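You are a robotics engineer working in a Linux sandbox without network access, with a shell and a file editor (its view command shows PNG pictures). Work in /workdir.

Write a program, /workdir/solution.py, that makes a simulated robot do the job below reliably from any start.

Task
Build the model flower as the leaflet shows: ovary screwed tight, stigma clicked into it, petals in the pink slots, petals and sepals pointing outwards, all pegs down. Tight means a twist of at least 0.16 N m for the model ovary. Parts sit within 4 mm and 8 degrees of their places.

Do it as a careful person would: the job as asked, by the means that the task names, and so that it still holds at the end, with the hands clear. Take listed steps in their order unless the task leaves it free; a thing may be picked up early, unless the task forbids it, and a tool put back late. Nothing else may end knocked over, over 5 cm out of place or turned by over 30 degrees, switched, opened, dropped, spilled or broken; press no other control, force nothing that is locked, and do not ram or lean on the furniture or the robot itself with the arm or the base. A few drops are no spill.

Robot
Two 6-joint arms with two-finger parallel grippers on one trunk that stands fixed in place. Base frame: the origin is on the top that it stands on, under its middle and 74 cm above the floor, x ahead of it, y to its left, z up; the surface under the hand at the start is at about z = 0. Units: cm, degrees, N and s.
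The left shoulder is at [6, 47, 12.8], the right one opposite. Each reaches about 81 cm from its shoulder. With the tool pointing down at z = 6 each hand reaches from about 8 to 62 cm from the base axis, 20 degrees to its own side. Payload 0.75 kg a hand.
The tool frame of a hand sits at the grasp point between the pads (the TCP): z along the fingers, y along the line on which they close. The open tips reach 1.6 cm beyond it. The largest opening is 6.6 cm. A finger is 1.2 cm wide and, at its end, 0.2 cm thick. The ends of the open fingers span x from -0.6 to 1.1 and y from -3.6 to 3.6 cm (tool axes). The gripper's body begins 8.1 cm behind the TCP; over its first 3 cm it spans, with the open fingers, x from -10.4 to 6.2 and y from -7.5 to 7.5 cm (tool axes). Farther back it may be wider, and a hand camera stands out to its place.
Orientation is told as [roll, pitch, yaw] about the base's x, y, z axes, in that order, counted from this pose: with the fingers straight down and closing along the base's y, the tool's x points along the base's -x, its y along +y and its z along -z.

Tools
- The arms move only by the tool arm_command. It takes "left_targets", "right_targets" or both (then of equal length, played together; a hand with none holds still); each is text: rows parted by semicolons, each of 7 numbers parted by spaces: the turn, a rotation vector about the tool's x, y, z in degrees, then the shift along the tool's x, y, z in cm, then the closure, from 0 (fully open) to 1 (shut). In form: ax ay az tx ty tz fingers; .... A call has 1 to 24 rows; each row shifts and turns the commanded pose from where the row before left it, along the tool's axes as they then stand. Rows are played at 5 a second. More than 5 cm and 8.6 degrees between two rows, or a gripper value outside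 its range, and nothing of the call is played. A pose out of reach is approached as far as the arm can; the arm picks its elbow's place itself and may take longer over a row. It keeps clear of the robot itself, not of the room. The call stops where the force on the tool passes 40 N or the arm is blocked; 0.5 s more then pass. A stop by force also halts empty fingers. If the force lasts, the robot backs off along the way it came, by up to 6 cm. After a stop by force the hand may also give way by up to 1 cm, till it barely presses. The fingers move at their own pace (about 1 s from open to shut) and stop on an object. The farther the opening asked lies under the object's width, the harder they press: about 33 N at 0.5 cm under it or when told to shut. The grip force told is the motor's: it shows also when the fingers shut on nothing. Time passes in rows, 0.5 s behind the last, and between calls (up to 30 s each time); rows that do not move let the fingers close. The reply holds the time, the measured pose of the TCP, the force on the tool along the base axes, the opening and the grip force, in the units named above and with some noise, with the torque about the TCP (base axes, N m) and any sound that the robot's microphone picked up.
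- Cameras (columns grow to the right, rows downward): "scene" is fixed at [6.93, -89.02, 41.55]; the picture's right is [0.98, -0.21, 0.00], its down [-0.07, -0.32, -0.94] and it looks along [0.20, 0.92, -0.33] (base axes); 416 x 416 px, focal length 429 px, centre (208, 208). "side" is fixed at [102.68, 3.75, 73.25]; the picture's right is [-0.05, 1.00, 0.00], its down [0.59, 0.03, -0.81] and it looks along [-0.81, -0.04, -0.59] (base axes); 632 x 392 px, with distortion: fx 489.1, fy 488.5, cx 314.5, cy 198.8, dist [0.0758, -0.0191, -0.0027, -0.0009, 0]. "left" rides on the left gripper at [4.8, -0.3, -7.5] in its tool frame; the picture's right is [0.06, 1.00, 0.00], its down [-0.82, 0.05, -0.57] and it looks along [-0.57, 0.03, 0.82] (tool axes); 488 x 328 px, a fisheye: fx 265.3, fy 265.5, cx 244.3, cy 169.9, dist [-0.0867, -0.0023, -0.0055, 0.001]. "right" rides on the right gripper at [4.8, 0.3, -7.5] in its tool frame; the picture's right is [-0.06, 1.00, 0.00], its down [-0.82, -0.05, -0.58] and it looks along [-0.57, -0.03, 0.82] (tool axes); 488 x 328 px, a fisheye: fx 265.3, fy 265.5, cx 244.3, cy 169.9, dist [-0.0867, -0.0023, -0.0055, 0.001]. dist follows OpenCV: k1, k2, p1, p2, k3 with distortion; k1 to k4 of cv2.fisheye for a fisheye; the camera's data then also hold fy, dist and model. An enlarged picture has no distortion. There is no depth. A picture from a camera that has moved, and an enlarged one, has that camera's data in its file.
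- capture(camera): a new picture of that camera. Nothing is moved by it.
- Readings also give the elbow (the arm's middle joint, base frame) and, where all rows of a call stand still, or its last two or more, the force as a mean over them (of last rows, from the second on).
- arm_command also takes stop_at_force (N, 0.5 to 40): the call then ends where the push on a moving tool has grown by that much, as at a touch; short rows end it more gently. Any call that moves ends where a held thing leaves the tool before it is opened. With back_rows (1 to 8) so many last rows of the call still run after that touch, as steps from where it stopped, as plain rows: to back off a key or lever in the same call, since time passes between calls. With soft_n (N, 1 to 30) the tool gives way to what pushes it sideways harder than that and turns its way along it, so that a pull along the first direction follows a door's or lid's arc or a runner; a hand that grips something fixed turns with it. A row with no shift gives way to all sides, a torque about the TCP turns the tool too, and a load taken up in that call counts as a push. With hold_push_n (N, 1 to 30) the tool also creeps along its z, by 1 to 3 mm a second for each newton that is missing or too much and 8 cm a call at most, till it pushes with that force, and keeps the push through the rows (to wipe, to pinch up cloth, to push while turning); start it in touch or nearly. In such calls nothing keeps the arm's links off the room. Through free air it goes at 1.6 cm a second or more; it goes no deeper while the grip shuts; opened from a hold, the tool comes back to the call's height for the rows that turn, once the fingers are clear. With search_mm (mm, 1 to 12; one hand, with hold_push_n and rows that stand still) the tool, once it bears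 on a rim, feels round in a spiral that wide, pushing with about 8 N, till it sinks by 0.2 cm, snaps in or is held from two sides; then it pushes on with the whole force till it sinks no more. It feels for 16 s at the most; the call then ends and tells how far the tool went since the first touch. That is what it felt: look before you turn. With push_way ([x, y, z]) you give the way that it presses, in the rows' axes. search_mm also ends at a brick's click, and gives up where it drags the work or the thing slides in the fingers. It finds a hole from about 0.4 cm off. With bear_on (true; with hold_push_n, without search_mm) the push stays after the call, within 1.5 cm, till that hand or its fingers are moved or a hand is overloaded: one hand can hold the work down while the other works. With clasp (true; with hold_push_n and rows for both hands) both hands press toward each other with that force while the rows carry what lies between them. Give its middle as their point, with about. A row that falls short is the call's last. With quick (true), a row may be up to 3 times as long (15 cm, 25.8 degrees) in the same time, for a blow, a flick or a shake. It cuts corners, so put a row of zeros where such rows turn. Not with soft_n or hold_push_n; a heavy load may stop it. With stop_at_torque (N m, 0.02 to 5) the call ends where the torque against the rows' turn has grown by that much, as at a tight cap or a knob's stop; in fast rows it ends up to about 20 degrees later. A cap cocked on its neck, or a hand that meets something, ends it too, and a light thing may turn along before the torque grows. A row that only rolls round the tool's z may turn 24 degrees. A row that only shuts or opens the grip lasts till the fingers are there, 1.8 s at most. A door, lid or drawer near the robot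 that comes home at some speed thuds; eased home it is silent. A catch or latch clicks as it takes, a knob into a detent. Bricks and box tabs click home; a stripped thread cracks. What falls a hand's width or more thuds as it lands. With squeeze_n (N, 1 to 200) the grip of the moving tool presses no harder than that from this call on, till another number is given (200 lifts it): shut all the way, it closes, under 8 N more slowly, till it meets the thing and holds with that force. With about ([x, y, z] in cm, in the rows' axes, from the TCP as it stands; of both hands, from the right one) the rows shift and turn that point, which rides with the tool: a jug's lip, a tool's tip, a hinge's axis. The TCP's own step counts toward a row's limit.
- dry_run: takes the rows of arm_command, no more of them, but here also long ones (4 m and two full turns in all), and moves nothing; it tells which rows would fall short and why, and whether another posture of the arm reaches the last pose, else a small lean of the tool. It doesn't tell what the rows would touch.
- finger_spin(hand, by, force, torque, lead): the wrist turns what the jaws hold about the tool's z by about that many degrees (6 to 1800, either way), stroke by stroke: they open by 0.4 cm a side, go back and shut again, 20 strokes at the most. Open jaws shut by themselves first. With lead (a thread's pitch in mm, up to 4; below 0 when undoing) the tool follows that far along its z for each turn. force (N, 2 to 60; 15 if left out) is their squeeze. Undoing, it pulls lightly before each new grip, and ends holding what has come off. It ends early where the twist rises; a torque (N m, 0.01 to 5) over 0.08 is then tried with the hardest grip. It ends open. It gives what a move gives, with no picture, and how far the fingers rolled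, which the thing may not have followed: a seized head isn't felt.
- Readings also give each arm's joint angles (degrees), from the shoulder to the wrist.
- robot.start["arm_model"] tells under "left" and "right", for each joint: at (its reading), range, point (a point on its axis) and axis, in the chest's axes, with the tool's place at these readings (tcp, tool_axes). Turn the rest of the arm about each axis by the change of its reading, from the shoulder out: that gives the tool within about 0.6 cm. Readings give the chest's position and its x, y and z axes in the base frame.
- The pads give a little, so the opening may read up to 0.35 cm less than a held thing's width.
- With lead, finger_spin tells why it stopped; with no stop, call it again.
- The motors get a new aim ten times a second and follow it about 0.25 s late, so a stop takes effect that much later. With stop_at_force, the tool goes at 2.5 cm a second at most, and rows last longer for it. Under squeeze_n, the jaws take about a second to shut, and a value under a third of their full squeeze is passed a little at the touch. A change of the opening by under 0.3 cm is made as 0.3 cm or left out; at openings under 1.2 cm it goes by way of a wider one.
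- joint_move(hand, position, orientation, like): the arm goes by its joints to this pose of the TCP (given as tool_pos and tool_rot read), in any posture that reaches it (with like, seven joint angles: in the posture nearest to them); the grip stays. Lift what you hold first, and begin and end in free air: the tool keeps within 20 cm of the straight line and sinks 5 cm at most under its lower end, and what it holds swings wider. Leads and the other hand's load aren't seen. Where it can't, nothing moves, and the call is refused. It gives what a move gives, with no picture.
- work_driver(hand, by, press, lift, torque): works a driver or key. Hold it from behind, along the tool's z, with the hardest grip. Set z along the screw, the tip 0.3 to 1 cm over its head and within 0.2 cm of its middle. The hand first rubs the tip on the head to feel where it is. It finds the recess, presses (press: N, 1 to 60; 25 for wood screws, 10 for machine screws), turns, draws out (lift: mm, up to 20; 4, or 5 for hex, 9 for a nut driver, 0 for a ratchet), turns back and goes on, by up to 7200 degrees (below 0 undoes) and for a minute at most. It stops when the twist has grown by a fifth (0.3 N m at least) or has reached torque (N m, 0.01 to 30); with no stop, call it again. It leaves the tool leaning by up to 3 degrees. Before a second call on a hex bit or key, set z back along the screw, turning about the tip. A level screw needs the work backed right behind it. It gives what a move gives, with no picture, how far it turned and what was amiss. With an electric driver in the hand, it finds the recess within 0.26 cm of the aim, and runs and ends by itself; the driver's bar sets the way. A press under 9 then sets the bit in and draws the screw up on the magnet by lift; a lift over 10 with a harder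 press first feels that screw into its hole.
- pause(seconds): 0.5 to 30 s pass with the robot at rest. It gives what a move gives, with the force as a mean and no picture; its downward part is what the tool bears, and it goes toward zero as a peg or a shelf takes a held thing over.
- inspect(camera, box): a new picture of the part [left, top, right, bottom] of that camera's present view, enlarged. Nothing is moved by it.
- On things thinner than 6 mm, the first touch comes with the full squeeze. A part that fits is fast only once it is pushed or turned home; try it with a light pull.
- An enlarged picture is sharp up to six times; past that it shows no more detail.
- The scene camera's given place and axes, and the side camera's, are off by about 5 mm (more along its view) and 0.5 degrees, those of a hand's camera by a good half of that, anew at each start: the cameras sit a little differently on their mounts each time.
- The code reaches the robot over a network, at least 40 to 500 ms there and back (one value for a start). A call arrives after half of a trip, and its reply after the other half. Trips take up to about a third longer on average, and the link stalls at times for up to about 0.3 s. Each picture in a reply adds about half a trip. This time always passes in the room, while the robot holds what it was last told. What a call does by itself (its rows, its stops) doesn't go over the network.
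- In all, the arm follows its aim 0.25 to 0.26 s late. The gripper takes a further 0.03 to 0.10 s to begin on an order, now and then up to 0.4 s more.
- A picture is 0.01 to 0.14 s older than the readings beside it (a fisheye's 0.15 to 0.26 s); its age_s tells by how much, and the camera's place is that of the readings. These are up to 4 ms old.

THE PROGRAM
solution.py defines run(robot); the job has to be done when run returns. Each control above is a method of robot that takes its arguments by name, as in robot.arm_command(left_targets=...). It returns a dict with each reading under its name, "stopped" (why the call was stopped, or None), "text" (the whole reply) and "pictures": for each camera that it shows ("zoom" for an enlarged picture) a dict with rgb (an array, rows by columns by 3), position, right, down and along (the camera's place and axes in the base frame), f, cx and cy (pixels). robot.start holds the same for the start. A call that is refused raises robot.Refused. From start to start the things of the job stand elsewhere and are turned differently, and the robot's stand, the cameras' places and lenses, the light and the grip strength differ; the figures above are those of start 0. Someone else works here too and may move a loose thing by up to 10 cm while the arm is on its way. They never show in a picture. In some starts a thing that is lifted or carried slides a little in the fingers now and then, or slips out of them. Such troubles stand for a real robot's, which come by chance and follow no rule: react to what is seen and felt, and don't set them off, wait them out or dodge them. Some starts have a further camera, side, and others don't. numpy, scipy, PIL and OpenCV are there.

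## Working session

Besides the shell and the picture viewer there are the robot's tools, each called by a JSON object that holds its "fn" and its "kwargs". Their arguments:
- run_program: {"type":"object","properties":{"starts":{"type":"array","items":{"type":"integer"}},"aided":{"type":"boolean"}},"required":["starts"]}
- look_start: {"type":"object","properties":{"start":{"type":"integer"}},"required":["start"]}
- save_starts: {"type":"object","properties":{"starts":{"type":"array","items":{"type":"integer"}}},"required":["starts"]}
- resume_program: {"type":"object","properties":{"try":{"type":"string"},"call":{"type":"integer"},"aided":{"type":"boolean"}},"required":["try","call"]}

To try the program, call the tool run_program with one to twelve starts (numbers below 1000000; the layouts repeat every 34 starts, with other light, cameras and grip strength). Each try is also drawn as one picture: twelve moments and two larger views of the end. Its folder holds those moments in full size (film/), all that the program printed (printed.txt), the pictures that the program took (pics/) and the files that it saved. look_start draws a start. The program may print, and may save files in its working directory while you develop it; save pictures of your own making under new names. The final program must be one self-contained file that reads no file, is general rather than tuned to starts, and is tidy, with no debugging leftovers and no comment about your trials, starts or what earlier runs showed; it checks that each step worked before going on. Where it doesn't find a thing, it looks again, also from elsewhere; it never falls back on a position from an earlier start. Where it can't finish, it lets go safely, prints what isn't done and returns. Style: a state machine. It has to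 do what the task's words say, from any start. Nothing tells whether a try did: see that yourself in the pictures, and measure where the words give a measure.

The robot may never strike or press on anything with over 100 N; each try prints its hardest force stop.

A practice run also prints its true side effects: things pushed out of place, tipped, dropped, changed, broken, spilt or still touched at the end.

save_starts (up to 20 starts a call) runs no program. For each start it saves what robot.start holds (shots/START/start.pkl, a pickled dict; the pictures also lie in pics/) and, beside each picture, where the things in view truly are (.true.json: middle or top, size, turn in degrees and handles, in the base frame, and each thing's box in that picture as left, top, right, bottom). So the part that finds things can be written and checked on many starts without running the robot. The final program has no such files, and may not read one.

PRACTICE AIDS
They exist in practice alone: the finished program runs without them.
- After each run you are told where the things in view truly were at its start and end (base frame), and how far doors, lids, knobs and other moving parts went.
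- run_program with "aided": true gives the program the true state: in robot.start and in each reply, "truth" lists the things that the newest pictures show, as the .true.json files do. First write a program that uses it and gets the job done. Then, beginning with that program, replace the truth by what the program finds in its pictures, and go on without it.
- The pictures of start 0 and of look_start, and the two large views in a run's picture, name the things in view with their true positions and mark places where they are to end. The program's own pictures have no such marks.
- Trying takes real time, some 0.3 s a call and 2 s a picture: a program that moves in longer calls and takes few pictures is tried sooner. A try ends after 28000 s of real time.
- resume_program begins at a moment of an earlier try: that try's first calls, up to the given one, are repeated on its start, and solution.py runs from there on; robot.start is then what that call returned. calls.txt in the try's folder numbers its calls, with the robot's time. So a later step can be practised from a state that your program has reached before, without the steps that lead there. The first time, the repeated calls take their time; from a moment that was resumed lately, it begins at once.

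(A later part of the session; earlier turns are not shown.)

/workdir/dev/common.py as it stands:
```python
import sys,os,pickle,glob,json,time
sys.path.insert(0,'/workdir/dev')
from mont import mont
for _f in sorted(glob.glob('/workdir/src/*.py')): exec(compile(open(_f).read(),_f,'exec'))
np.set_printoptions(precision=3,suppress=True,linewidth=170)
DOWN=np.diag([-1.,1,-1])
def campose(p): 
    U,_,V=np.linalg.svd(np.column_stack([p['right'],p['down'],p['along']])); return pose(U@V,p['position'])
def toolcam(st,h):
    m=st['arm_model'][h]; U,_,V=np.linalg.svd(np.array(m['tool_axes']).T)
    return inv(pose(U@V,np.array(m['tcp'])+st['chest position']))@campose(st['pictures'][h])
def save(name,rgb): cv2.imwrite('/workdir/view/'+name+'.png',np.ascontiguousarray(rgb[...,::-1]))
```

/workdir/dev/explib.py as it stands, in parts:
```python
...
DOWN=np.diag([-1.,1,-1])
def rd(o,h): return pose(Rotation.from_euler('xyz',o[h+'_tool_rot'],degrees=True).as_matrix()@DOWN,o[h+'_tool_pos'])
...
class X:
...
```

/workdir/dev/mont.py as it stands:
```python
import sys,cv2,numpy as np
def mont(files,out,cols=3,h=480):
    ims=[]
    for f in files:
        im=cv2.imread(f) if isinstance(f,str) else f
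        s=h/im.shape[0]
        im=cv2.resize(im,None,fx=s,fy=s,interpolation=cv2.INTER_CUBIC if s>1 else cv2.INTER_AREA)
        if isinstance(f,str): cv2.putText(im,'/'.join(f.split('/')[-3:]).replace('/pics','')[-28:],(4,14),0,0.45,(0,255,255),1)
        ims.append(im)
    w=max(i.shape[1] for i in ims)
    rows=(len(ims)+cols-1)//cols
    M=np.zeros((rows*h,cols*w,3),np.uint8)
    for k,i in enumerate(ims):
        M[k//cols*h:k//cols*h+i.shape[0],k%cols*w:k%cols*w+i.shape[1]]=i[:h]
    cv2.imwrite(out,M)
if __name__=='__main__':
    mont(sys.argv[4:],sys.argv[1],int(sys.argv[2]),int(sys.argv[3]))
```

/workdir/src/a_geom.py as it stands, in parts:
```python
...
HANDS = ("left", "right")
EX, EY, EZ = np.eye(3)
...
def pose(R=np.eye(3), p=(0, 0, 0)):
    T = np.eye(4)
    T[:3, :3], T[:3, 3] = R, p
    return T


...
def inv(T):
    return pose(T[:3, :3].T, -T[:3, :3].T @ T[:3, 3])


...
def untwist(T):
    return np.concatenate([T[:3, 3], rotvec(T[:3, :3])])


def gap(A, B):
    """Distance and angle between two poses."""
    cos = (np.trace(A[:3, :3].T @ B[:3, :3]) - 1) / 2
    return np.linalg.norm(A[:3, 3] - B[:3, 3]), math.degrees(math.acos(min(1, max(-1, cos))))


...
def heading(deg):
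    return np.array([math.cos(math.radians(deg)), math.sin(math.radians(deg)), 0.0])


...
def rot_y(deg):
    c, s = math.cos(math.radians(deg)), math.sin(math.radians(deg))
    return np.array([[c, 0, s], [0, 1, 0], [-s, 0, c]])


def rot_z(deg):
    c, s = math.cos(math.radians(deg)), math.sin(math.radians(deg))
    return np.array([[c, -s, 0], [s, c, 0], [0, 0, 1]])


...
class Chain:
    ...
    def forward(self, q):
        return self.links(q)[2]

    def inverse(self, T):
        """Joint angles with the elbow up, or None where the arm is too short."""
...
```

View /workdir/view/a.png

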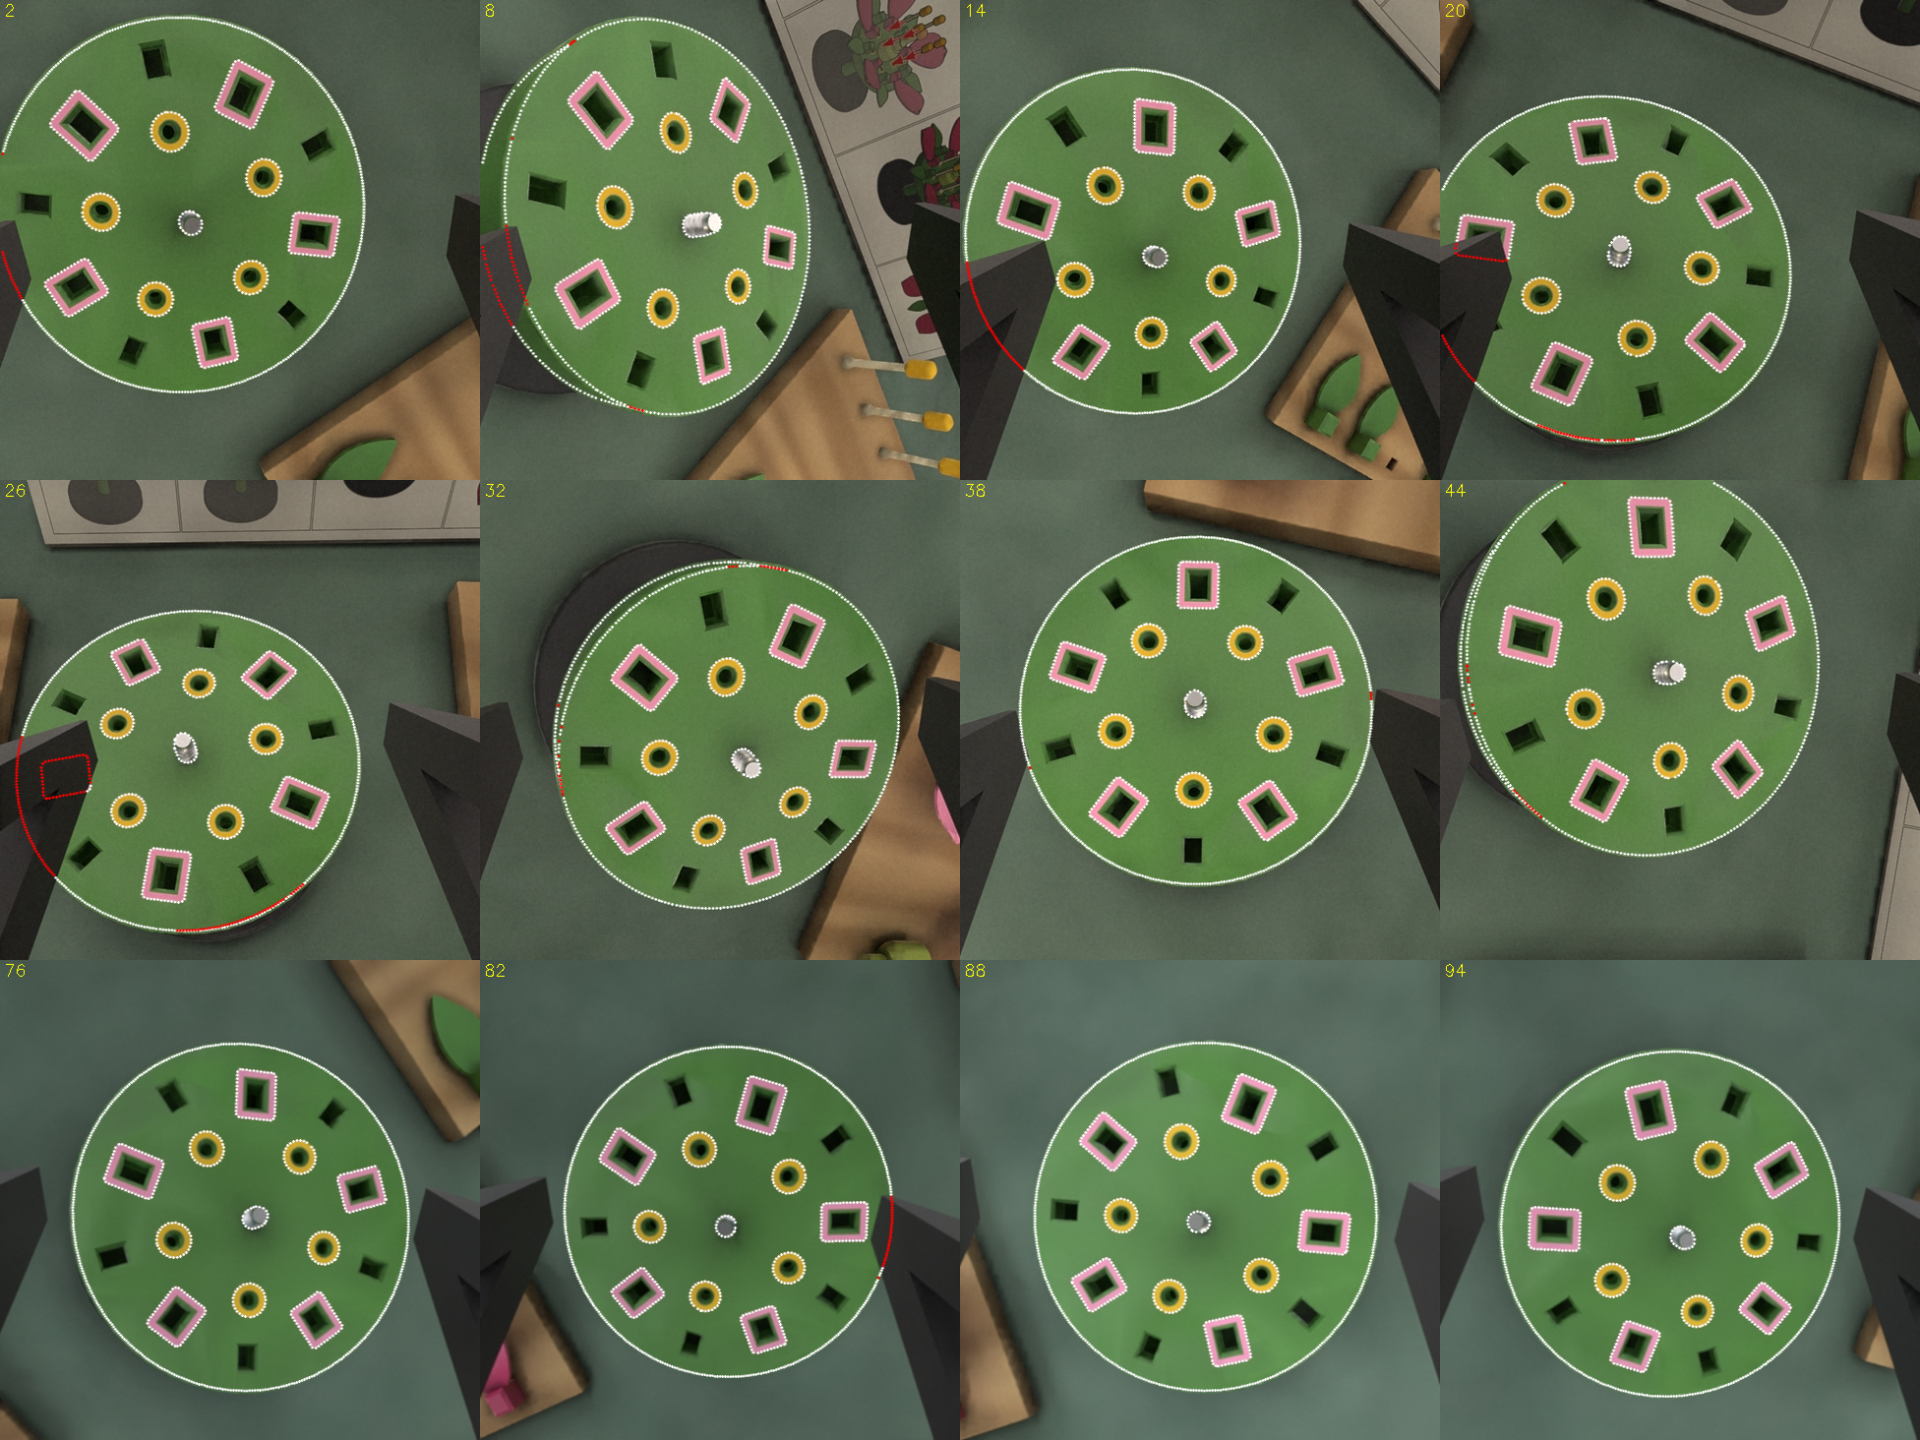

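```bash
cd /workdir
cat runs/008_start5/printed.txt | cut -c1-200; head -20 runs/008_start5/calls.txt | cut -c1-200
```

```text
arr    3.6 p [-0.15 -0.04 -0.65] q-cmd [ 0.23  0.50  0.46 -0.20 -0.06 -0.17] q-goal [ 0.23  0.50  0.46 -0.20 -0.06 -0.17] [3.5, 5.9, 1.6]
zero   4.3 p [-0.12  0.00 -0.72] q-cmd [ 0.20  0.54  0.52 -0.16 -0.25 -0.20] q-goal [ 0.20  0.54  0.52 -0.16 -0.25 -0.20] [2.2, 5.8, 1.5]
zero   5.1 p [-0.12 -0.01 -0.72] q-cmd [ 0.19  0.52  0.56 -0.16 -0.27 -0.21] q-goal [ 0.19  0.52  0.56 -0.16 -0.27 -0.21] [3.0, 5.9, 1.5]
zero   5.9 p [-0.12 -0.02 -0.72] q-cmd [ 0.19  0.50  0.59 -0.16 -0.28 -0.21] q-goal [ 0.19  0.50  0.59 -0.16 -0.28 -0.21] [3.6, 6.6, 0.2]
zero   6.8 p [-0.12 -0.03 -0.71] q-cmd [ 0.18  0.48  0.60 -0.16 -0.27 -0.22] q-goal [ 0.18  0.48  0.60 -0.16 -0.27 -0.22] [2.9, 5.3, 0.7]
zero   7.6 p [-0.13 -0.04 -0.71] q-cmd [ 0.19  0.45  0.65 -0.16 -0.29 -0.11] q-goal [ 0.19  0.45  0.65 -0.16 -0.29 -0.11] [3.5, 5.4, 1.6]
zero   8.4 p [-0.13 -0.05 -0.71] q-cmd [ 0.18  0.43  0.68 -0.16 -0.30 -0.12] q-goal [ 0.18  0.43  0.68 -0.16 -0.30 -0.12] [3.3, 4.8, 0.6]
z24    13.2 p [-0.13 -0.09 -0.68] q-cmd [ 0.16  0.34  0.76 -0.16 -0.29 -0.14] q-goal [ 0.16  0.34  0.76 -0.16 -0.29 -0.14] [1.3, 4.0, 0.7]
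pause  14.7 p [-0.13 -0.10 -0.67] q-cmd [ 0.16  0.32  0.77 -0.16 -0.29 -0.14] q-goal [ 0.16  0.32  0.77 -0.16 -0.29 -0.14] [2.5, 4.4, 0.2]
pause  16.3 p [-0.13 -0.11 -0.66] q-cmd [ 0.15  0.30  0.79 -0.16 -0.28 -0.15] q-goal [ 0.15  0.30  0.79 -0.16 -0.28 -0.15] [1.8, 4.4, -0.1]
pause  17.9 p [-0.13 -0.12 -0.65] q-cmd [ 0.15  0.28  0.80 -0.16 -0.27 -0.15] q-goal [ 0.15  0.28  0.80 -0.16 -0.27 -0.15] [1.0, 3.5, 0.5]
zero   18.7 p [-0.13 -0.12 -0.65] q-cmd [ 0.15  0.28  0.80 -0.16 -0.27 -0.15] q-goal [ 0.15  0.28  0.80 -0.16 -0.27 -0.15] [2.1, 4.0, 0.5]
zero   19.5 p [-0.13 -0.13 -0.64] q-cmd [ 0.14  0.26  0.81 -0.16 -0.27 -0.16] q-goal [ 0.14  0.26  0.81 -0.16 -0.27 -0.16] [1.5, 3.5, 0.8]
grip   20.5 p [-0.12 -0.10 -0.67] q-cmd [ 0.17  0.23  0.92 -0.20 -0.47 -0.03] q-goal [ 0.17  0.23  0.92 -0.20 -0.47 -0.03] [2.4, 3.1, 0.2]
grip   21.5 p [-0.11 -0.08 -0.67] q-cmd [ 0.15  0.21  0.95 -0.16 -0.58 -0.05] q-goal [ 0.15  0.21  0.95 -0.16 -0.58 -0.05] [3.3, 5.4, 0.2]
grip   22.3 p [-0.11 -0.09 -0.66] q-cmd [ 0.14  0.19  0.97 -0.16 -0.57 -0.05] q-goal [ 0.14  0.19  0.97 -0.16 -0.57 -0.05] [1.8, 4.9, 1.7]
grip   23.3 p [-0.22 -0.26 -0.64] q-cmd [ 0.19  0.16  0.98 -0.19 -0.02 -0.01] q-goal [ 0.19  0.16  0.98 -0.19 -0.02 -0.01] [-0.6, -1.0, -1.4]
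int0   24.1 p [-0.03 -0.13  0.46] q-cmd [ 0.18 -0.64  1.36 -0.25 -0.18 -0.03] q-goal [ 0.07  0.15 -1.12 -0.25  1.51 -0.14] [-3.2, -5.8, -3.3]
int0   24.9 p [ 0.07  0.07  0.13] q-cmd [ 0.11 -0.30  0.57 -0.20  0.41 -0.09] q-goal [ 0.04  0.77 -1.47 -0.20  1.38 -0.16] [-2.6, -4.5, -2.2]
int0   25.6 p [ 0.13  0.22  0.13] q-cmd [ 0.10  0.01 -0.19 -0.26  0.50 -0.10] q-goal [ 0.07  0.85 -1.61 -0.26  1.08 -0.13] [-1.7, -0.4, 0.4]
int0   26.4 p [ 0.12  0.19 -0.28] q-cmd [ 0.04  0.63 -0.65 -0.21  0.47 -0.16] q-goal [ 0.05  0.88 -0.88 -0.21  0.45 -0.15] [1.7, 4.0, 2.8]
int0   27.2 p [ 0.09  0.11 -0.33] q-cmd [-0.00  1.13 -0.81 -0.20  0.36 -0.21] q-goal [ 0.04  0.86 -0.75 -0.20  0.56 -0.16] [1.9, 4.9, 0.7]
int1   28.0 p [-0.31  0.15 -0.16] q-cmd [ 0.41  1.50 -1.07 -0.19  0.70  0.11] q-goal [ 0.50  0.91 -1.13 -0.19  1.34  0.20] [3.5, 6.9, 1.7]
int1   28.8 p [-0.01 -0.12 -0.11] q-cmd [ 0.38  1.31 -0.56 -0.24  0.46  0.18] q-goal [ 0.05  0.71 -0.90 -0.24  1.40 -0.15] [1.1, 3.1, 0.0]
int1   29.6 p [-0.05 -0.23 -0.09] q-cmd [ 0.28  1.01  0.11 -0.15  0.36  0.07] q-goal [ 0.00  0.66 -0.85 -0.15  1.67 -0.21] [-0.8, -1.3, -1.6]
int1   30.4 p [-0.01 -0.15  0.27] q-cmd [ 0.25  0.47  0.44 -0.24  0.30  0.05] q-goal [ 0.04  0.64 -1.52 -0.24  2.09 -0.17] [-2.3, -4.1, -1.6]
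int1   31.2 p [ 0.04 -0.06  0.37] q-cmd [ 0.16  0.15  0.25 -0.21  0.50 -0.04] q-goal [ 0.01  0.63 -1.69 -0.21  1.96 -0.19] [-1.0, -2.3, -0.6]
int2   32.0 p [ 0.28  0.26  0.62] q-cmd [-0.00  0.08 -0.82 -0.23  0.53 -0.20] q-goal [-0.08  0.62 -2.17 -0.23  1.33 -0.28] [0.9, 1.7, 1.3]
int2   32.8 p [ 0.16  0.04 -0.45] q-cmd [-0.16  0.85 -1.19 -0.21  0.79 -0.36] q-goal [-0.07  0.63 -0.14 -0.21 -0.04 -0.26] [3.0, 3.6, 2.1]
int2   33.6 p [ 0.04 -0.11 -0.53] q-cmd [-0.25  1.14 -0.63 -0.25  0.48 -0.35] q-goal [ 0.00  0.64  0.00 -0.25  0.35 -0.09] [0.9, 1.3, -0.8]
int2   34.4 p [-0.05 -0.21 -0.16] q-cmd [-0.33  0.96 -0.03 -0.19  0.42 -0.43] q-goal [ 0.03  0.60 -0.64 -0.19  1.38 -0.07] [-0.8, -2.8, -2.1]
int2   35.2 p [-0.09 -0.03  0.38] q-cmd [-0.23  0.52 -0.07 -0.24  0.54 -0.43] q-goal [ 0.18  0.63 -1.71 -0.24  2.08 -0.02] [-1.4, -4.3, -1.5]
jnt0   36.0 p [ 0.15  0.18 -0.31] q-cmd [-0.23  1.29  0.10 -0.29  0.33  0.02] q-goal [-0.08  0.69 -0.50  0.01  0.03  0.32] [-0.2, -1.9, -2.0]
jnt0   36.8 p [ 0.11  0.13 -0.27] q-cmd [-0.22  1.33 -0.94  0.02  0.35  0.23] q-goal [-0.07  0.73 -0.64  0.02  0.35 -0.07] [1.5, 3.7, 0.8]
jnt0   37.5 p [ 0.07  0.10 -0.28] q-cmd [-0.19  1.23 -0.76  0.01  0.57 -0.44] q-goal [-0.04  0.63 -0.46  0.01  0.27 -0.14] [2.0, 3.9, 0.6]
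jnt0   38.4 p [ 0.06  0.09 -0.27] q-cmd [ 0.02  1.20 -0.73  0.02  0.58 -0.13] q-goal [-0.03  0.60 -0.43  0.02  0.28  0.17] [0.8, 1.2, -0.1]
jnt1   39.1 p [-0.01  0.25  0.11] q-cmd [ 0.40  0.99 -1.13 -0.05  0.61  0.65] q-goal [ 0.15  0.39 -0.83 -0.05  0.31  0.35] [2.5, 5.2, 1.7]
jnt1   39.9 p [ 0.00  0.25  0.10] q-cmd [ 0.39  1.00 -1.13 -0.05  0.59  0.64] q-goal [ 0.14  0.40 -0.83 -0.05  0.29  0.34] [1.7, 4.5, 1.4]
jnt1   40.7 p [ 0.00  0.24  0.09] q-cmd [ 0.39  0.98 -1.08 -0.05  0.56  0.64] q-goal [ 0.14  0.38 -0.78 -0.05  0.26  0.34] [1.5, 4.8, 1.9]
jnt1   41.5 p [ 0.01  0.23  0.08] q-cmd [ 0.37  0.97 -1.04 -0.05  0.54  0.62] q-goal [ 0.12  0.37 -0.74 -0.05  0.24  0.32] [2.3, 5.2, 1.5]
jnt2   42.3 p [ 0.04  0.28 -0.40] q-cmd [ 0.35  1.58 -1.08  0.01  0.55  0.49] q-goal [ 0.10  0.98 -0.78  0.01  0.25  0.19] [3.3, 6.9, 1.6]
jnt2   43.1 p [ 0.05  0.30 -0.37] q-cmd [ 0.37  1.52 -1.05 -0.04  0.44  0.42] q-goal [ 0.12  0.92 -0.75 -0.04  0.14  0.12] [2.8, 7.1, 0.4]
jnt2   43.9 p [ 0.06  0.28 -0.37] q-cmd [ 0.34  1.49 -1.00 -0.04  0.42  0.40] q-goal [ 0.09  0.89 -0.70 -0.04  0.12  0.10] [2.8, 6.4, 1.1]
jnt2   44.7 p [ 0.06  0.27 -0.37] q-cmd [ 0.34  1.47 -0.97 -0.04  0.41  0.39] q-goal [ 0.09  0.87 -0.67 -0.04  0.11  0.09] [1.4, 6.1, 1.5]
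dith   47.1 p [ 0.05 -0.01 -0.46] q-cmd [ 0.03  0.75 -0.30 -0.19  0.45  0.12] q-goal [ 0.03  0.75 -0.30 -0.19  0.45  0.12] [0.8, 0.4, -0.6]
dith   49.6 p [ 0.10  0.08 -0.43] q-cmd [ 0.02  0.63 -0.18 -0.21  0.00  0.12] q-goal [ 0.02  0.63 -0.18 -0.21  0.00  0.12] [1.6, 3.9, 0.6]
dith   52.0 p [ 0.06 -0.03 -0.20] q-cmd [-0.03  0.39 -0.23 -0.12  0.33 -0.13] q-goal [-0.03  0.39 -0.23 -0.12  0.33 -0.13] [-0.8, -1.8, -0.4]
dith   54.4 p [ 0.12  0.13 -0.32] q-cmd [ 0.10  0.70 -0.49 -0.39  0.16  0.12] q-goal [ 0.10  0.70 -0.49 -0.39  0.16  0.12] [1.6, 1.9, -0.5]
side   55.8 p [-0.14  0.39  0.08] q-cmd [ 0.30  0.46 -0.87  0.13  0.14  0.20] q-goal [ 0.30  0.46 -0.87  0.13  0.14  0.20] [0.3, 2.8, 1.3]
side   57.1 p [-0.17  0.30  0.53] q-cmd [ 0.43  0.15 -1.24 -0.24  0.66  0.33] q-goal [ 0.43  0.15 -1.24 -0.24  0.66  0.33] [-0.2, 1.1, 2.4]
side   58.5 p [-0.17  0.36  0.10] q-cmd [ 0.35  0.52 -1.02  0.04  0.41  0.26] q-goal [ 0.35  0.52 -1.02  0.04  0.41  0.26] [2.5, 3.8, 1.5]
side   59.9 p [ 0.36 -0.21 -1.19] q-cmd [-0.38  1.39  0.09 -0.31  0.36 -0.48] q-goal [-0.38  1.39  0.09 -0.31  0.36 -0.48] [-0.6, 0.0, -2.9]
side   61.3 p [ 0.41 -0.26 -1.09] q-cmd [-0.45  1.18  0.24 -0.33  0.20 -0.55] q-goal [-0.45  1.18  0.24 -0.33  0.20 -0.55] [0.0, 0.4, -3.3]
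side   62.7 p [ 0.37 -0.18 -0.88] q-cmd [-0.29  1.41 -0.53 -0.50  0.88 -0.40] q-goal [-0.29  1.41 -0.53 -0.50  0.88 -0.40] [-0.8, -1.5, -2.3]
1 1.6 s arm_command
2 2.8 s arm_command
3 3.6 s arm_command
4 4.3 s arm_command
5 5.1 s arm_command
6 5.9 s arm_command
7 6.8 s arm_command
8 7.6 s arm_command
9 8.4 s arm_command
10 13.2 s arm_command
11 14.7 s pause
12 16.3 s pause
13 17.9 s pause
14 18.7 s arm_command
15 19.5 s arm_command
16 20.5 s arm_command
17 21.5 s arm_command
18 22.3 s arm_command
19 23.3 s arm_command
20 24.1 s arm_command
```

```bash
cd /workdir; cat > dev/e4.py <<'E'
def run(robot):
    np.set_printoptions(precision=2,suppress=True,linewidth=170,floatmode='fixed',sign=' ')
    x=X(robot); rng=np.random.default_rng(1); L=[]
    def both(P,**kw):
        T={}
        for h in HANDS:
            rows=[];c=x.cmd[h]
            for t in P[h]:
                d=untwist(inv(c)@t); c=t; rows.append(' '.join('%.4f'%v for v in [*d[3:],*d[:3],0]))
            x.cmd[h]=c; T[h+'_targets']=';'.join(rows)
        x.o=robot.arm_command(**T,**kw); return x.o
    def rec(tag):
        for h in HANDS: L.append((tag,h,x.o['t'],x.ch[h].inverse(x.cmd[h]),x.ch[h].inverse(rd(x.o,h)),x.o[h+'_wrist_force']))
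    for h in HANDS: print(h,robot.start[h+'_tool_pos'],robot.start[h+'_tool_rot'])
    o=both({h:[x.cmd[h]] for h in HANDS})
    for h in HANDS: print(h,o[h+'_tool_pos'],o[h+'_tool_rot'])
    for h in HANDS:
        p=[24,26 if h=='left' else -26,24]; o=robot.joint_move(hand=h,position=p,orientation=[0,0,0]); x.cmd[h]=pose(DOWN,p); print(h,o['t'],o[h+'_tool_pos'],o[h+'_tool_rot'],o['text'][:300])
    o=both({h:[x.cmd[h]] for h in HANDS})
    for h in HANDS: print(h,o[h+'_tool_pos'],o[h+'_tool_rot'])
    for r,z,tilt,az in ((24,18,0,-10),(36,18,0,-15),(46,18,0,-45),(54,18,0,-48),(62,22,30,-40),(40,30,10,-30),(42,20,40,-30),(20,20,-20,-40)):
        Q={}
        for h in HANDS:
            a=az*(1 if h=='left' else -1); T=pose(rot_z(a)@rot_y(-tilt)@DOWN,x.ch[h].shoulder*[1,1,0]+heading(a)*r+EZ*z); Q[h]=x.ch[h].inverse(T)
        A={h:x.ch[h].inverse(x.cmd[h]) for h in HANDS}; n=int(max(max(gap(x.cmd[h],x.ch[h].forward(Q[h]))/np.array([6,12])) for h in HANDS))+2
        both({h:[x.ch[h].forward(A[h]+(Q[h]-A[h])*min(1,i/n)) for i in range(1,n+2)] for h in HANDS},quick=True); rec('arrive')
        S=np.array([1,-1,1,1,-1,1.])
        for k,a in enumerate((2,2.4,-2,-2.4,-2.4,2,0,-.5,-1,-1.5)):
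            both({h:[x.ch[h].forward(Q[h]+S*a)] for h in HANDS},quick=True); rec(k)
    pickle.dump(L,open('fr.pkl','wb'))
E
cat src/a_geom.py dev/explib.py dev/e4.py > solution.py
```

```text
(no output)
```

{"fn": "run_program", "kwargs": {"starts": [5,7]}}

```text
start 5: the program ran to its end; ended at 86 s after 92 calls; force stops 0; side effects: none; picture: runs/009_start5/film.png
truly, at the start (base frame, cm): flower model stand middle [29.7, 0.1, 6.3], turned 29.0 degrees; model petal middle [24.8, 37.9, 2.8], turned -87.0 degrees; model sepal middle [26.7, -21.4, 2.0], turned -82.0 degrees; model stamen middle [42.0, -19.2, 4.8], turned -82.0 degrees; model petal middle [25.3, 29.3, 2.8], turned -87.0 degrees; model sepal middle [27.4, -26.3, 2.0], turned -82.0 degrees; model stamen middle [42.7, -24.1, 4.8], turned -82.0 degrees; model petal middle [25.8, 20.7, 2.8], turned -87.0 degrees; model sepal middle [28.1, -31.3, 2.0], turned -82.0 degrees; model stamen middle [43.4, -29.1, 4.8], turned -82.0 degrees; model petal middle [35.8, 38.5, 2.8], turned -87.0 degrees; model sepal middle [12.0, -29.2, 0.9], turned -152.0 degrees; model stamen middle [44.1, -34.0, 4.8], turned -82.0 degrees; model petal middle [36.3, 29.9, 2.8], turned -87.0 degrees; model sepal middle [29.5, -41.2, 2.0], turned -82.0 degrees; model stamen middle [44.8, -39.0, 4.8], turned -82.0 degrees
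truly, at the end (base frame, cm): flower model stand middle [29.7, 0.1, 6.3], turned 29.0 degrees; model petal middle [24.8, 37.9, 2.8], turned -87.0 degrees; model sepal middle [26.7, -21.4, 2.0], turned -82.0 degrees; model stamen middle [42.0, -19.2, 4.8], turned -82.0 degrees; model petal middle [25.3, 29.3, 2.8], turned -87.0 degrees; model sepal middle [27.4, -26.3, 2.0], turned -82.0 degrees; model stamen middle [42.7, -24.1, 4.8], turned -82.0 degrees; model petal middle [25.8, 20.7, 2.8], turned -87.0 degrees; model sepal middle [28.1, -31.3, 2.0], turned -82.0 degrees; model stamen middle [43.4, -29.1, 4.8], turned -82.0 degrees; model petal middle [35.8, 38.5, 2.8], turned -87.0 degrees; model sepal middle [12.0, -29.2, 0.9], turned -152.0 degrees; model stamen middle [44.1, -34.0, 4.8], turned -82.0 degrees; model petal middle [36.3, 29.9, 2.8], turned -87.0 degrees; model sepal middle [29.5, -41.2, 2.0], turned -82.0 degrees; model stamen middle [44.8, -39.0, 4.8], turned -82.0 degrees
left [27.95, 7.05, 26.41] [1.0, 0.6, -0.4]
right [30.38, -18.1, 29.78] [-0.8, 0.8, 0.3]
left [27.97, 7.02, 26.43] [0.9, 0.6, -0.4]
right [30.41, -18.13, 29.78] [-0.9, 0.7, 0.2]
left 2.6 [24.0, 25.88, 23.49] [0.8, 0.8, -0.2] t: 2.6
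left_tool_pos: [24.0, 25.88, 23.49]
left_tool_rot: [0.8, 0.8, -0.2]
left_wrist_force: [1.5, -3.1, 1.6]
left_torque: [0.05, 0.03, 0.05]
left_gripper_width: 6.61
left_finger_force: 0.1
left_joint angles: [49.5, -14.6, 0.0, 104.4, 0.1, 91.4, 49.2]
left_elbow: [4.81, 48.39, 43.3]
right_tool_pos: 
right 4.1 [23.94, -25.72, 23.58] [-0.9, 0.7, 0.3] t: 4.1
left_tool_pos: [23.99, 25.92, 23.46]
left_tool_rot: [0.8, 0.8, -0.2]
left_wrist_force: [1.8, -2.0, 1.1]
left_torque: [0.08, -0.02, 0.04]
left_gripper_width: 6.61
left_finger_force: 0.2
left_joint angles: [49.5, -14.7, 0.0, 104.6, 0.1, 91.3, 49.2]
left_elbow: [4.81, 48.39, 43.3]
right_tool_pos
left [23.99, 25.93, 23.45] [0.8, 0.8, -0.2]
right [23.92, -25.75, 23.54] [-0.9, 0.7, 0.3]

start 7: the program ran to its end; ended at 81 s after 92 calls; force stops 0; side effects: none; picture: runs/009_start7/film.png
truly, at the start (base frame, cm): flower model stand middle [27.5, -2.7, 6.3], turned 64.0 degrees; model petal middle [25.0, 32.5, 2.8], turned -70.0 degrees; model sepal middle [26.1, -21.5, 2.0], turned -90.0 degrees; model stamen middle [41.5, -21.5, 4.8], turned -90.0 degrees; model petal middle [27.9, 24.4, 2.8], turned -70.0 degrees; model sepal middle [26.1, -26.5, 2.0], turned -90.0 degrees; model stamen middle [41.5, -26.5, 4.8], turned -90.0 degrees; model petal middle [30.8, 16.3, 2.8], turned -70.0 degrees; model sepal middle [16.4, -28.5, 0.9], turned 7.0 degrees; model stamen middle [41.5, -31.5, 4.8], turned -90.0 degrees; model petal middle [35.4, 36.2, 2.8], turned -70.0 degrees; model sepal middle [21.1, -37.7, 1.8], turned -45.0 degrees; model stamen middle [41.5, -36.5, 4.8], turned -90.0 degrees; model petal middle [38.3, 28.1, 2.8], turned -70.0 degrees; model sepal middle [33.4, -43.4, 1.9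], turned -27.0 degrees; model stamen middle [41.5, -41.5, 4.8], turned -90.0 degrees
truly, at the end (base frame, cm): flower model stand middle [27.5, -2.7, 6.3], turned 64.0 degrees; model petal middle [25.0, 32.5, 2.8], turned -70.0 degrees; model sepal middle [26.1, -21.5, 2.0], turned -90.0 degrees; model stamen middle [41.5, -21.5, 4.8], turned -90.0 degrees; model petal middle [27.9, 24.4, 2.8], turned -70.0 degrees; model sepal middle [26.1, -26.5, 2.0], turned -90.0 degrees; model stamen middle [41.5, -26.5, 4.8], turned -90.0 degrees; model petal middle [30.8, 16.3, 2.8], turned -70.0 degrees; model sepal middle [16.4, -28.5, 0.9], turned 7.0 degrees; model stamen middle [41.5, -31.5, 4.8], turned -90.0 degrees; model petal middle [35.4, 36.2, 2.8], turned -70.0 degrees; model sepal middle [21.1, -37.7, 1.8], turned -45.0 degrees; model stamen middle [41.5, -36.5, 4.8], turned -90.0 degrees; model petal middle [38.3, 28.1, 2.8], turned -70.0 degrees; model sepal middle [33.4, -43.4, 1.9], turned -27.0 degrees; model stamen middle [41.5, -41.5, 4.8], turned -90.0 degrees
left [27.49, 8.89, 29.49] [1.0, 0.8, -0.3]
right [29.56, -19.49, 30.43] [-0.6, 0.7, 0.2]
left [27.53, 8.84, 29.49] [0.9, 0.7, -0.3]
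right [29.53, -19.53, 30.43] [-0.7, 0.8, 0.2]
left 2.6 [24.03, 25.78, 23.56] [0.7, 0.9, -0.1] t: 2.6
left_tool_pos: [24.03, 25.78, 23.56]
left_tool_rot: [0.7, 0.9, -0.1]
left_wrist_force: [2.4, -3.2, 1.3]
left_torque: [0.09, 0.03, 0.06]
left_gripper_width: 6.6
left_finger_force: 0.1
left_joint angles: [49.6, -14.5, 0.0, 104.1, 0.2, 91.5, 49.4]
left_elbow: [4.91, 48.3, 43.3]
right_tool_pos: [
right 4.0 [24.15, -25.92, 23.51] [-0.8, 0.8, 0.2] t: 4.0
left_tool_pos: [24.03, 25.81, 23.51]
left_tool_rot: [0.7, 0.9, -0.1]
left_wrist_force: [3.1, -3.1, 1.2]
left_torque: [0.04, -0.01, 0.08]
left_gripper_width: 6.6
left_finger_force: 0.0
left_joint angles: [49.5, -14.5, 0.0, 104.3, 0.2, 91.4, 49.4]
left_elbow: [4.91, 48.3, 43.3]
right_tool_pos: 
left [24.03, 25.82, 23.51] [0.8, 0.9, -0.1]
right [24.13, -25.94, 23.47] [-0.8, 0.8, 0.2]
```

```bash
cd /workdir; cat > dev/fr2.py <<'E'
from common import *
np.set_printoptions(precision=2,suppress=True,linewidth=200,floatmode='fixed',sign=' ')
for run in sys.argv[1:]:
    L=pickle.load(open(run+'/fr.pkl','rb'))
    for h in HANDS:
        M=[l for l in L if l[1]==h]; print(run,h)
        for i in range(0,len(M),11):
            B=M[i:i+11]; D=np.array([b[4]-b[3] for b in B]); S=np.array([1,-1,1,1,-1,1.])
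            up=D[2]; dn=D[4]
            print(B[0][3].round(0).astype(int),'centre',(up+dn)/2,'half',(dn-up)/2*S,'big-small',np.abs(np.array([D[1]-D[2],D[3]-D[4],D[6]-D[1],D[10]-D[4]])).max(1))
        if run==sys.argv[1] and h=='right': print(np.array([b[4]-b[3] for b in M[33:44]]))
E
python3 dev/fr2.py runs/009_start5 runs/009_start7
```

```text
runs/009_start5 left
[ 10 -22 121   0  81   0] centre [-0.34  0.38  0.79  0.05 -0.27 -0.49] half [ 0.22  0.29  0.32  0.16  0.04  0.15] big-small [ 0.31  0.28  0.64  0.53]
[ 15   1  98   0  81   0] centre [-0.19  0.69  0.81  0.07 -0.18 -0.12] half [ 0.13  0.58  0.48  0.36  0.20  0.11] big-small [ 0.12  0.26  0.40  0.56]
[ 45  20  71   0  88   0] centre [-0.04  1.42  0.06 -0.07  0.27  0.07] half [ 0.24  0.74  0.65  0.03  0.26  0.19] big-small [ 0.12  0.51  0.22  0.29]
[  48   43   32    0  104    0] centre [-3.13  1.19 -0.27 -0.78  0.61  1.06] half [ 2.01  0.75  0.50  0.51  0.35 -0.35] big-small [ 0.89  0.42  0.36  0.96]
[ 40  36  42   0  71   0] centre [ 0.25  1.10  1.01  0.08 -0.29  0.14] half [ 0.58  0.68 -0.03  0.21 -0.18  0.28] big-small [ 0.83  0.71  0.41  0.63]
[ 30   3  73   0  94   0] centre [ 0.21  0.55  0.77 -0.12  0.14  0.09] half [ 0.21  0.44  0.10  0.21 -0.19  0.17] big-small [ 0.40  0.31  1.78  0.43]
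[ 30 -11 116   0  34   0] centre [ 0.17  0.61  0.56 -0.45  0.30  0.54] half [ 0.13  0.54  0.50  0.52  0.20 -0.22] big-small [ 0.92  0.35  0.37  0.45]
[ 40 -17 115   0 101   0] centre [ 0.03  0.52  0.47  0.06 -0.21 -0.07] half [ 0.37  0.43  0.33  0.17  0.15  0.31] big-small [ 0.15  0.26  0.43  0.26]
runs/009_start5 right
[ 10 -22 121   0  81   0] centre [ 0.04  0.30  0.70  0.07 -0.19 -0.01] half [ 0.46  0.32  0.53 -0.02  0.20  0.41] big-small [ 0.39  0.24  0.63  0.29]
[ 15   1  98   0  81   0] centre [ 0.14  0.66  0.64  0.02 -0.08  0.11] half [ 0.23  0.72  0.72  0.33  0.19  0.31] big-small [ 0.37  0.15  0.62  0.46]
[ 45  20  71   0  88   0] centre [-0.12  1.21  0.28  0.22  0.02 -0.11] half [ 0.31  0.74  0.69  0.13  0.25  0.19] big-small [ 0.30  0.38  0.25  0.26]
[  48   43   32    0  104    0] centre [-3.27  1.29  0.23 -0.61  0.22  1.29] half [ 2.18  0.03 -0.82  0.46 -0.17 -0.14] big-small [ 0.94  0.46  0.63  0.73]
[ 40  36  42   0  71   0] centre [ 0.20  1.13  0.76  0.06 -0.13  0.02] half [ 0.46  0.84  0.10  0.00  0.05  0.32] big-small [ 0.39  0.38  1.05  0.76]
[ 30   3  73   0  94   0] centre [-0.00  0.82  0.52 -0.16  0.13  0.09] half [ 0.36  0.64  0.62  0.25  0.13  0.23] big-small [ 0.27  0.24  0.86  0.22]
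[ 30 -11 116   0  34   0] centre [-0.11  0.74  0.30  0.34  0.57 -0.20] half [ 0.29  0.48  0.52  0.23  0.02  0.06] big-small [ 0.98  0.38  1.01  0.62]
[ 40 -17 115   0 101   0] centre [-0.02  0.55  0.36 -0.07 -0.08 -0.04] half [ 0.44  0.43  0.77  0.05  0.44  0.34] big-small [ 0.30  0.18  0.38  0.35]
[[-3.21  0.68  0.53 -0.77  0.81  1.39]
 [-5.14  1.83  0.11 -1.35  0.63  1.51]
 [-5.45  1.31  1.05 -1.07  0.05  1.43]
 [-1.45  1.28 -0.34 -0.20  0.84  1.30]
 [-1.09  1.26 -0.58 -0.14  0.38  1.16]
 [-1.09  1.39 -0.60 -0.14  0.38  1.16]
 [-5.07  1.79  0.29 -1.35  0.60  0.88]
 [-3.03  0.09  1.74 -0.76 -0.20  1.98]
 [-2.64  0.77  0.73 -0.68  0.52  1.64]
 [-2.28  1.41 -0.47 -0.32  1.17  1.24]
 [-1.82  1.19 -0.26 -0.36  0.68  1.24]]
runs/009_start7 left
[ 10 -22 121   0  81   0] centre [-0.09  0.45  0.62 -0.14 -0.11 -0.16] half [ 0.36  0.30  0.55  0.07  0.12  0.44] big-small [ 0.26  0.35  0.40  0.21]
[ 15   1  98   0  81   0] centre [-0.00  0.98  0.36 -0.09 -0.07  0.02] half [ 0.38  0.27  0.26  0.12  0.05  0.24] big-small [ 0.35  0.27  0.82  0.36]
[ 45  20  71   0  88   0] centre [ 0.01  1.19  0.52 -0.12  0.01 -0.12] half [ 0.39  0.66  0.41  0.08  0.15  0.40] big-small [ 0.30  0.40  0.30  0.40]
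[  48   43   32    0  105    0] centre [-3.80  1.42 -0.09 -0.97  0.47  1.04] half [ 2.09  0.21  0.04  0.61  0.47 -0.16] big-small [ 0.33  0.60  1.83  0.70]
[ 40  36  42   0  71   0] centre [-0.24  1.74 -0.28 -0.07  0.31 -0.18] half [ 0.05  0.79  0.35  0.30  0.27  0.15] big-small [ 0.19  0.89  1.70  0.49]
[ 30   3  73   0  94   0] centre [ 0.18  0.76  0.48 -0.23  0.08  0.21] half [ 0.23  0.65  0.59  0.21  0.13  0.24] big-small [ 0.12  0.43  0.35  0.52]
[ 30 -11 116   0  34   0] centre [ 0.26  0.73  0.49 -0.61  0.25  0.57] half [ 0.37  0.35  0.47  0.40  0.17 -0.10] big-small [ 0.17  0.29  0.72  0.32]
[ 40 -17 115   0 101   0] centre [ 0.11  0.44  0.44  0.04  0.01  0.16] half [ 0.20  0.57  0.82  0.27  0.39  0.30] big-small [ 0.25  0.17  0.49  0.39]
runs/009_start7 right
[ 10 -22 121   0  81   0] centre [-0.15  0.50  0.47  0.12  0.15 -0.10] half [ 0.48  0.26  0.41  0.12  0.15  0.40] big-small [ 0.18  0.43  0.20  0.29]
[ 15   1  98   0  81   0] centre [-0.03  0.92  0.24 -0.02  0.20  0.10] half [ 0.40  0.82  0.75  0.17  0.27  0.35] big-small [ 0.19  0.24  0.77  0.63]
[ 45  20  71   0  88   0] centre [ 0.04  1.30  0.46 -0.02 -0.04 -0.14] half [ 0.36  0.65  0.35  0.18  0.10  0.33] big-small [ 0.19  0.40  0.25  0.16]
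[  48   43   32    0  104    0] centre [-3.61  1.66 -0.47 -0.98  1.01  1.15] half [ 2.07  0.24 -0.08  0.49 -0.07 -0.38] big-small [ 0.39  1.04  0.41  2.45]
[ 40  36  42   0  71   0] centre [-0.13  2.07 -0.58  0.09  0.74 -0.05] half [ 0.30  0.80  0.25  0.15  0.09  0.31] big-small [ 0.31  0.40  0.65  1.15]
[ 30   3  73   0  94   0] centre [ 0.06  0.94  0.65 -0.09 -0.08 -0.05] half [ 0.39  0.62  0.37  0.21  0.15  0.16] big-small [ 0.40  0.42  0.63  0.38]
[ 30 -11 116   0  34   0] centre [ 0.05  0.63  0.61  0.05  0.20  0.13] half [ 0.19  0.44  0.38  0.17  0.07 -0.07] big-small [ 0.42  0.29  0.57  0.20]
[ 40 -17 115   0 101   0] centre [ 0.18  0.56  0.37 -0.05 -0.19  0.29] half [ 0.35  0.32  0.48  0.15  0.25  0.32] big-small [ 0.28  0.25  0.29  0.44]
```

```bash
cd /workdir; cat >> dev/fr2.py <<'E'
L=pickle.load(open('runs/009_start7/fr.pkl','rb')); M=[l for l in L if l[1]=='right']
for i in (11,22,44):
    B=M[i:i+11]; q0=B[0][3]
    for b in B: print(b[0] if b[0]!='arrive' else 'a','aim',b[3]-q0,'q',b[4]-q0,'d',b[4]-b[3],b[5])
E
python3 dev/fr2.py runs/009_start7 | tail -33
```

```text
a aim [ 0.00  0.00  0.00  0.00  0.00  0.00] q [-0.33  0.69  0.42 -0.00  0.28 -0.03] d [-0.33  0.69  0.42 -0.00  0.28 -0.03] [-3.8, -0.9, -1.4]
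0 aim [ 2.00 -2.00  2.00  2.00 -2.00  2.00] q [ 1.61 -0.07  1.39  1.82 -1.58  1.77] d [-0.39  1.93 -0.61 -0.18  0.42 -0.23] [4.4, 1.2, -0.1]
1 aim [ 2.40 -2.40  2.40  2.40 -2.40  2.40] q [ 1.97 -0.66  1.90  2.21 -1.93  2.15] d [-0.43  1.74 -0.50 -0.19  0.47 -0.25] [4.3, 0.6, 1.2]
2 aim [-2.00  2.00 -2.00 -2.00  2.00 -2.00] q [-1.76  2.11 -0.95 -1.70  1.69 -1.54] d [ 0.24  0.11  1.05  0.30 -0.31  0.46] [-3.6, -0.7, -1.9]
3 aim [-2.40  2.40 -2.40 -2.40  2.40 -2.40] q [-2.02  2.50 -1.41 -2.25  2.33 -1.95] d [ 0.38  0.10  0.99  0.15 -0.07  0.45] [-3.5, 0.7, -0.7]
4 aim [-2.40  2.40 -2.40 -2.40  2.40 -2.40] q [-2.07  2.62 -1.48 -2.26  2.38 -2.01] d [ 0.33  0.22  0.92  0.14 -0.02  0.39] [-3.4, -0.5, -1.1]
5 aim [ 2.00 -2.00  2.00  2.00 -2.00  2.00] q [ 1.74 -0.84  1.90  1.62 -1.31  1.54] d [-0.26  1.16 -0.10 -0.38  0.69 -0.46] [5.3, 0.5, 1.4]
6 aim [ 0.00  0.00  0.00  0.00  0.00  0.00] q [-0.14  0.02  0.86  0.30  0.32 -0.08] d [-0.14  0.02  0.86  0.30  0.32 -0.08] [-4.1, 0.1, -1.1]
7 aim [-0.50  0.50 -0.50 -0.50  0.50 -0.50] q [-0.41  0.41  0.58 -0.32  0.41 -0.56] d [ 0.09 -0.09  1.08  0.18 -0.09 -0.06] [-4.5, -0.5, -1.5]
8 aim [-1.00  1.00 -1.00 -1.00  1.00 -1.00] q [-0.62  0.92  0.08 -1.04  1.08 -0.77] d [ 0.38 -0.08  1.08 -0.04  0.08  0.23] [-3.9, -1.5, -1.4]
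9 aim [-1.50  1.50 -1.50 -1.50  1.50 -1.50] q [-1.55  1.56 -0.38 -1.19  1.29 -1.68] d [-0.05  0.06  1.12  0.31 -0.21 -0.18] [-3.5, -0.5, -2.1]
a aim [ 0.00  0.00  0.00  0.00  0.00  0.00] q [-0.17  0.07  1.48  0.20 -0.45 -0.27] d [-0.17  0.07  1.48  0.20 -0.45 -0.27] [-4.0, -3.7, -1.6]
0 aim [ 2.00 -2.00  2.00  2.00 -2.00  2.00] q [ 1.87 -0.07  2.01  1.61 -1.79  1.68] d [-0.13  1.93  0.01 -0.39  0.21 -0.32] [4.7, 4.5, 0.8]
1 aim [ 2.40 -2.40  2.40  2.40 -2.40  2.40] q [ 2.08 -0.45  2.51  2.20 -2.34  1.93] d [-0.32  1.95  0.11 -0.20  0.06 -0.47] [4.7, 5.2, 0.4]
2 aim [-2.00  2.00 -2.00 -2.00  2.00 -2.00] q [-1.83  2.52 -1.04 -1.77  1.47 -1.42] d [ 0.17  0.52  0.96  0.23 -0.53  0.58] [-3.8, -3.9, -1.9]
3 aim [-2.40  2.40 -2.40 -2.40  2.40 -2.40] q [-1.99  3.05 -1.60 -2.24  2.27 -2.21] d [ 0.41  0.65  0.80  0.16 -0.13  0.19] [-4.1, -4.3, -2.6]
4 aim [-2.40  2.40 -2.40 -2.40  2.40 -2.40] q [-2.06  3.09 -1.64 -2.25  2.27 -2.28] d [ 0.34  0.69  0.76  0.15 -0.13  0.12] [-4.7, -3.6, -2.6]
5 aim [ 2.00 -2.00  2.00  2.00 -2.00  2.00] q [ 1.94 -0.11  2.19  1.71 -1.93  1.43] d [-0.06  1.89  0.19 -0.29  0.07 -0.57] [4.7, 4.8, 1.6]
6 aim [ 0.00  0.00  0.00  0.00  0.00  0.00] q [ 0.09  0.31  1.30  0.31 -0.21  0.38] d [ 0.09  0.31  1.30  0.31 -0.21  0.38] [-3.6, -4.1, -1.0]
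7 aim [-0.50  0.50 -0.50 -0.50  0.50 -0.50] q [-0.24  0.75  0.95 -0.31  0.00 -0.43] d [ 0.26  0.25  1.45  0.19 -0.50  0.07] [-3.3, -3.8, -1.4]
8 aim [-1.00  1.00 -1.00 -1.00  1.00 -1.00] q [-0.71  1.30  0.15 -0.73  0.64 -0.89] d [ 0.29  0.30  1.15  0.27 -0.36  0.11] [-4.3, -4.6, -2.0]
9 aim [-1.50  1.50 -1.50 -1.50  1.50 -1.50] q [-1.26  2.03 -0.65 -1.27  1.38 -1.45] d [ 0.24  0.53  0.85  0.23 -0.12  0.05] [-3.9, -2.7, -1.8]
a aim [ 0.00  0.00  0.00  0.00  0.00  0.00] q [ 0.07  3.05 -1.44 -0.00  1.39 -0.39] d [ 0.07  3.05 -1.44 -0.00  1.39 -0.39] [6.5, 4.7, 1.2]
0 aim [ 2.00 -2.00  2.00  2.00 -2.00  2.00] q [ 1.71  0.57  1.48  2.05 -1.45  1.57] d [-0.29  2.57 -0.52  0.05  0.55 -0.43] [7.0, 7.0, 1.5]
1 aim [ 2.40 -2.40  2.40  2.40 -2.40  2.40] q [ 1.96  0.47  1.57  2.34 -1.57  2.04] d [-0.44  2.87 -0.83 -0.06  0.83 -0.36] [6.5, 4.5, 0.3]
2 aim [-2.00  2.00 -2.00 -2.00  2.00 -2.00] q [-2.23  3.28 -2.33 -1.78  2.58 -1.50] d [-0.23  1.28 -0.33  0.22  0.58  0.50] [-7.1, -4.9, -2.9]
3 aim [-2.40  2.40 -2.40 -2.40  2.40 -2.40] q [-2.23  3.67 -2.73 -2.15  3.04 -2.15] d [ 0.17  1.27 -0.33  0.25  0.64  0.25] [-7.9, -5.2, -2.6]
4 aim [-2.40  2.40 -2.40 -2.40  2.40 -2.40] q [-2.23  3.71 -2.82 -2.15  3.09 -2.15] d [ 0.17  1.31 -0.42  0.25  0.69  0.25] [-7.6, -5.5, -2.6]
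5 aim [ 2.00 -2.00  2.00  2.00 -2.00  2.00] q [ 2.36  0.52  1.08  1.75 -0.98  1.65] d [ 0.36  2.52 -0.92 -0.25  1.02 -0.35] [4.6, 4.1, 0.1]
6 aim [ 0.00  0.00  0.00  0.00  0.00 -0.00] q [-0.02  0.86 -0.05  0.33  0.79  0.23] d [-0.02  0.86 -0.05  0.33  0.79  0.23] [-5.0, -5.8, -2.3]
7 aim [-0.50  0.50 -0.50 -0.50  0.50 -0.50] q [-0.11  1.11  0.03 -0.27  0.85 -0.19] d [ 0.39  0.61  0.53  0.23  0.35  0.31] [-2.5, -2.4, 0.9]
8 aim [-1.00  1.00 -1.00 -1.00  1.00 -1.00] q [-0.66  1.70 -0.43 -0.79  1.22 -0.61] d [ 0.34  0.70  0.57  0.21  0.22  0.39] [-5.3, -4.3, -2.6]
9 aim [-1.50  1.50 -1.50 -1.50  1.50 -1.50] q [-1.18  2.01 -0.68 -1.41  1.52 -1.26] d [ 0.32  0.51  0.82  0.09  0.02  0.24] [-4.3, -3.6, -1.5]
```

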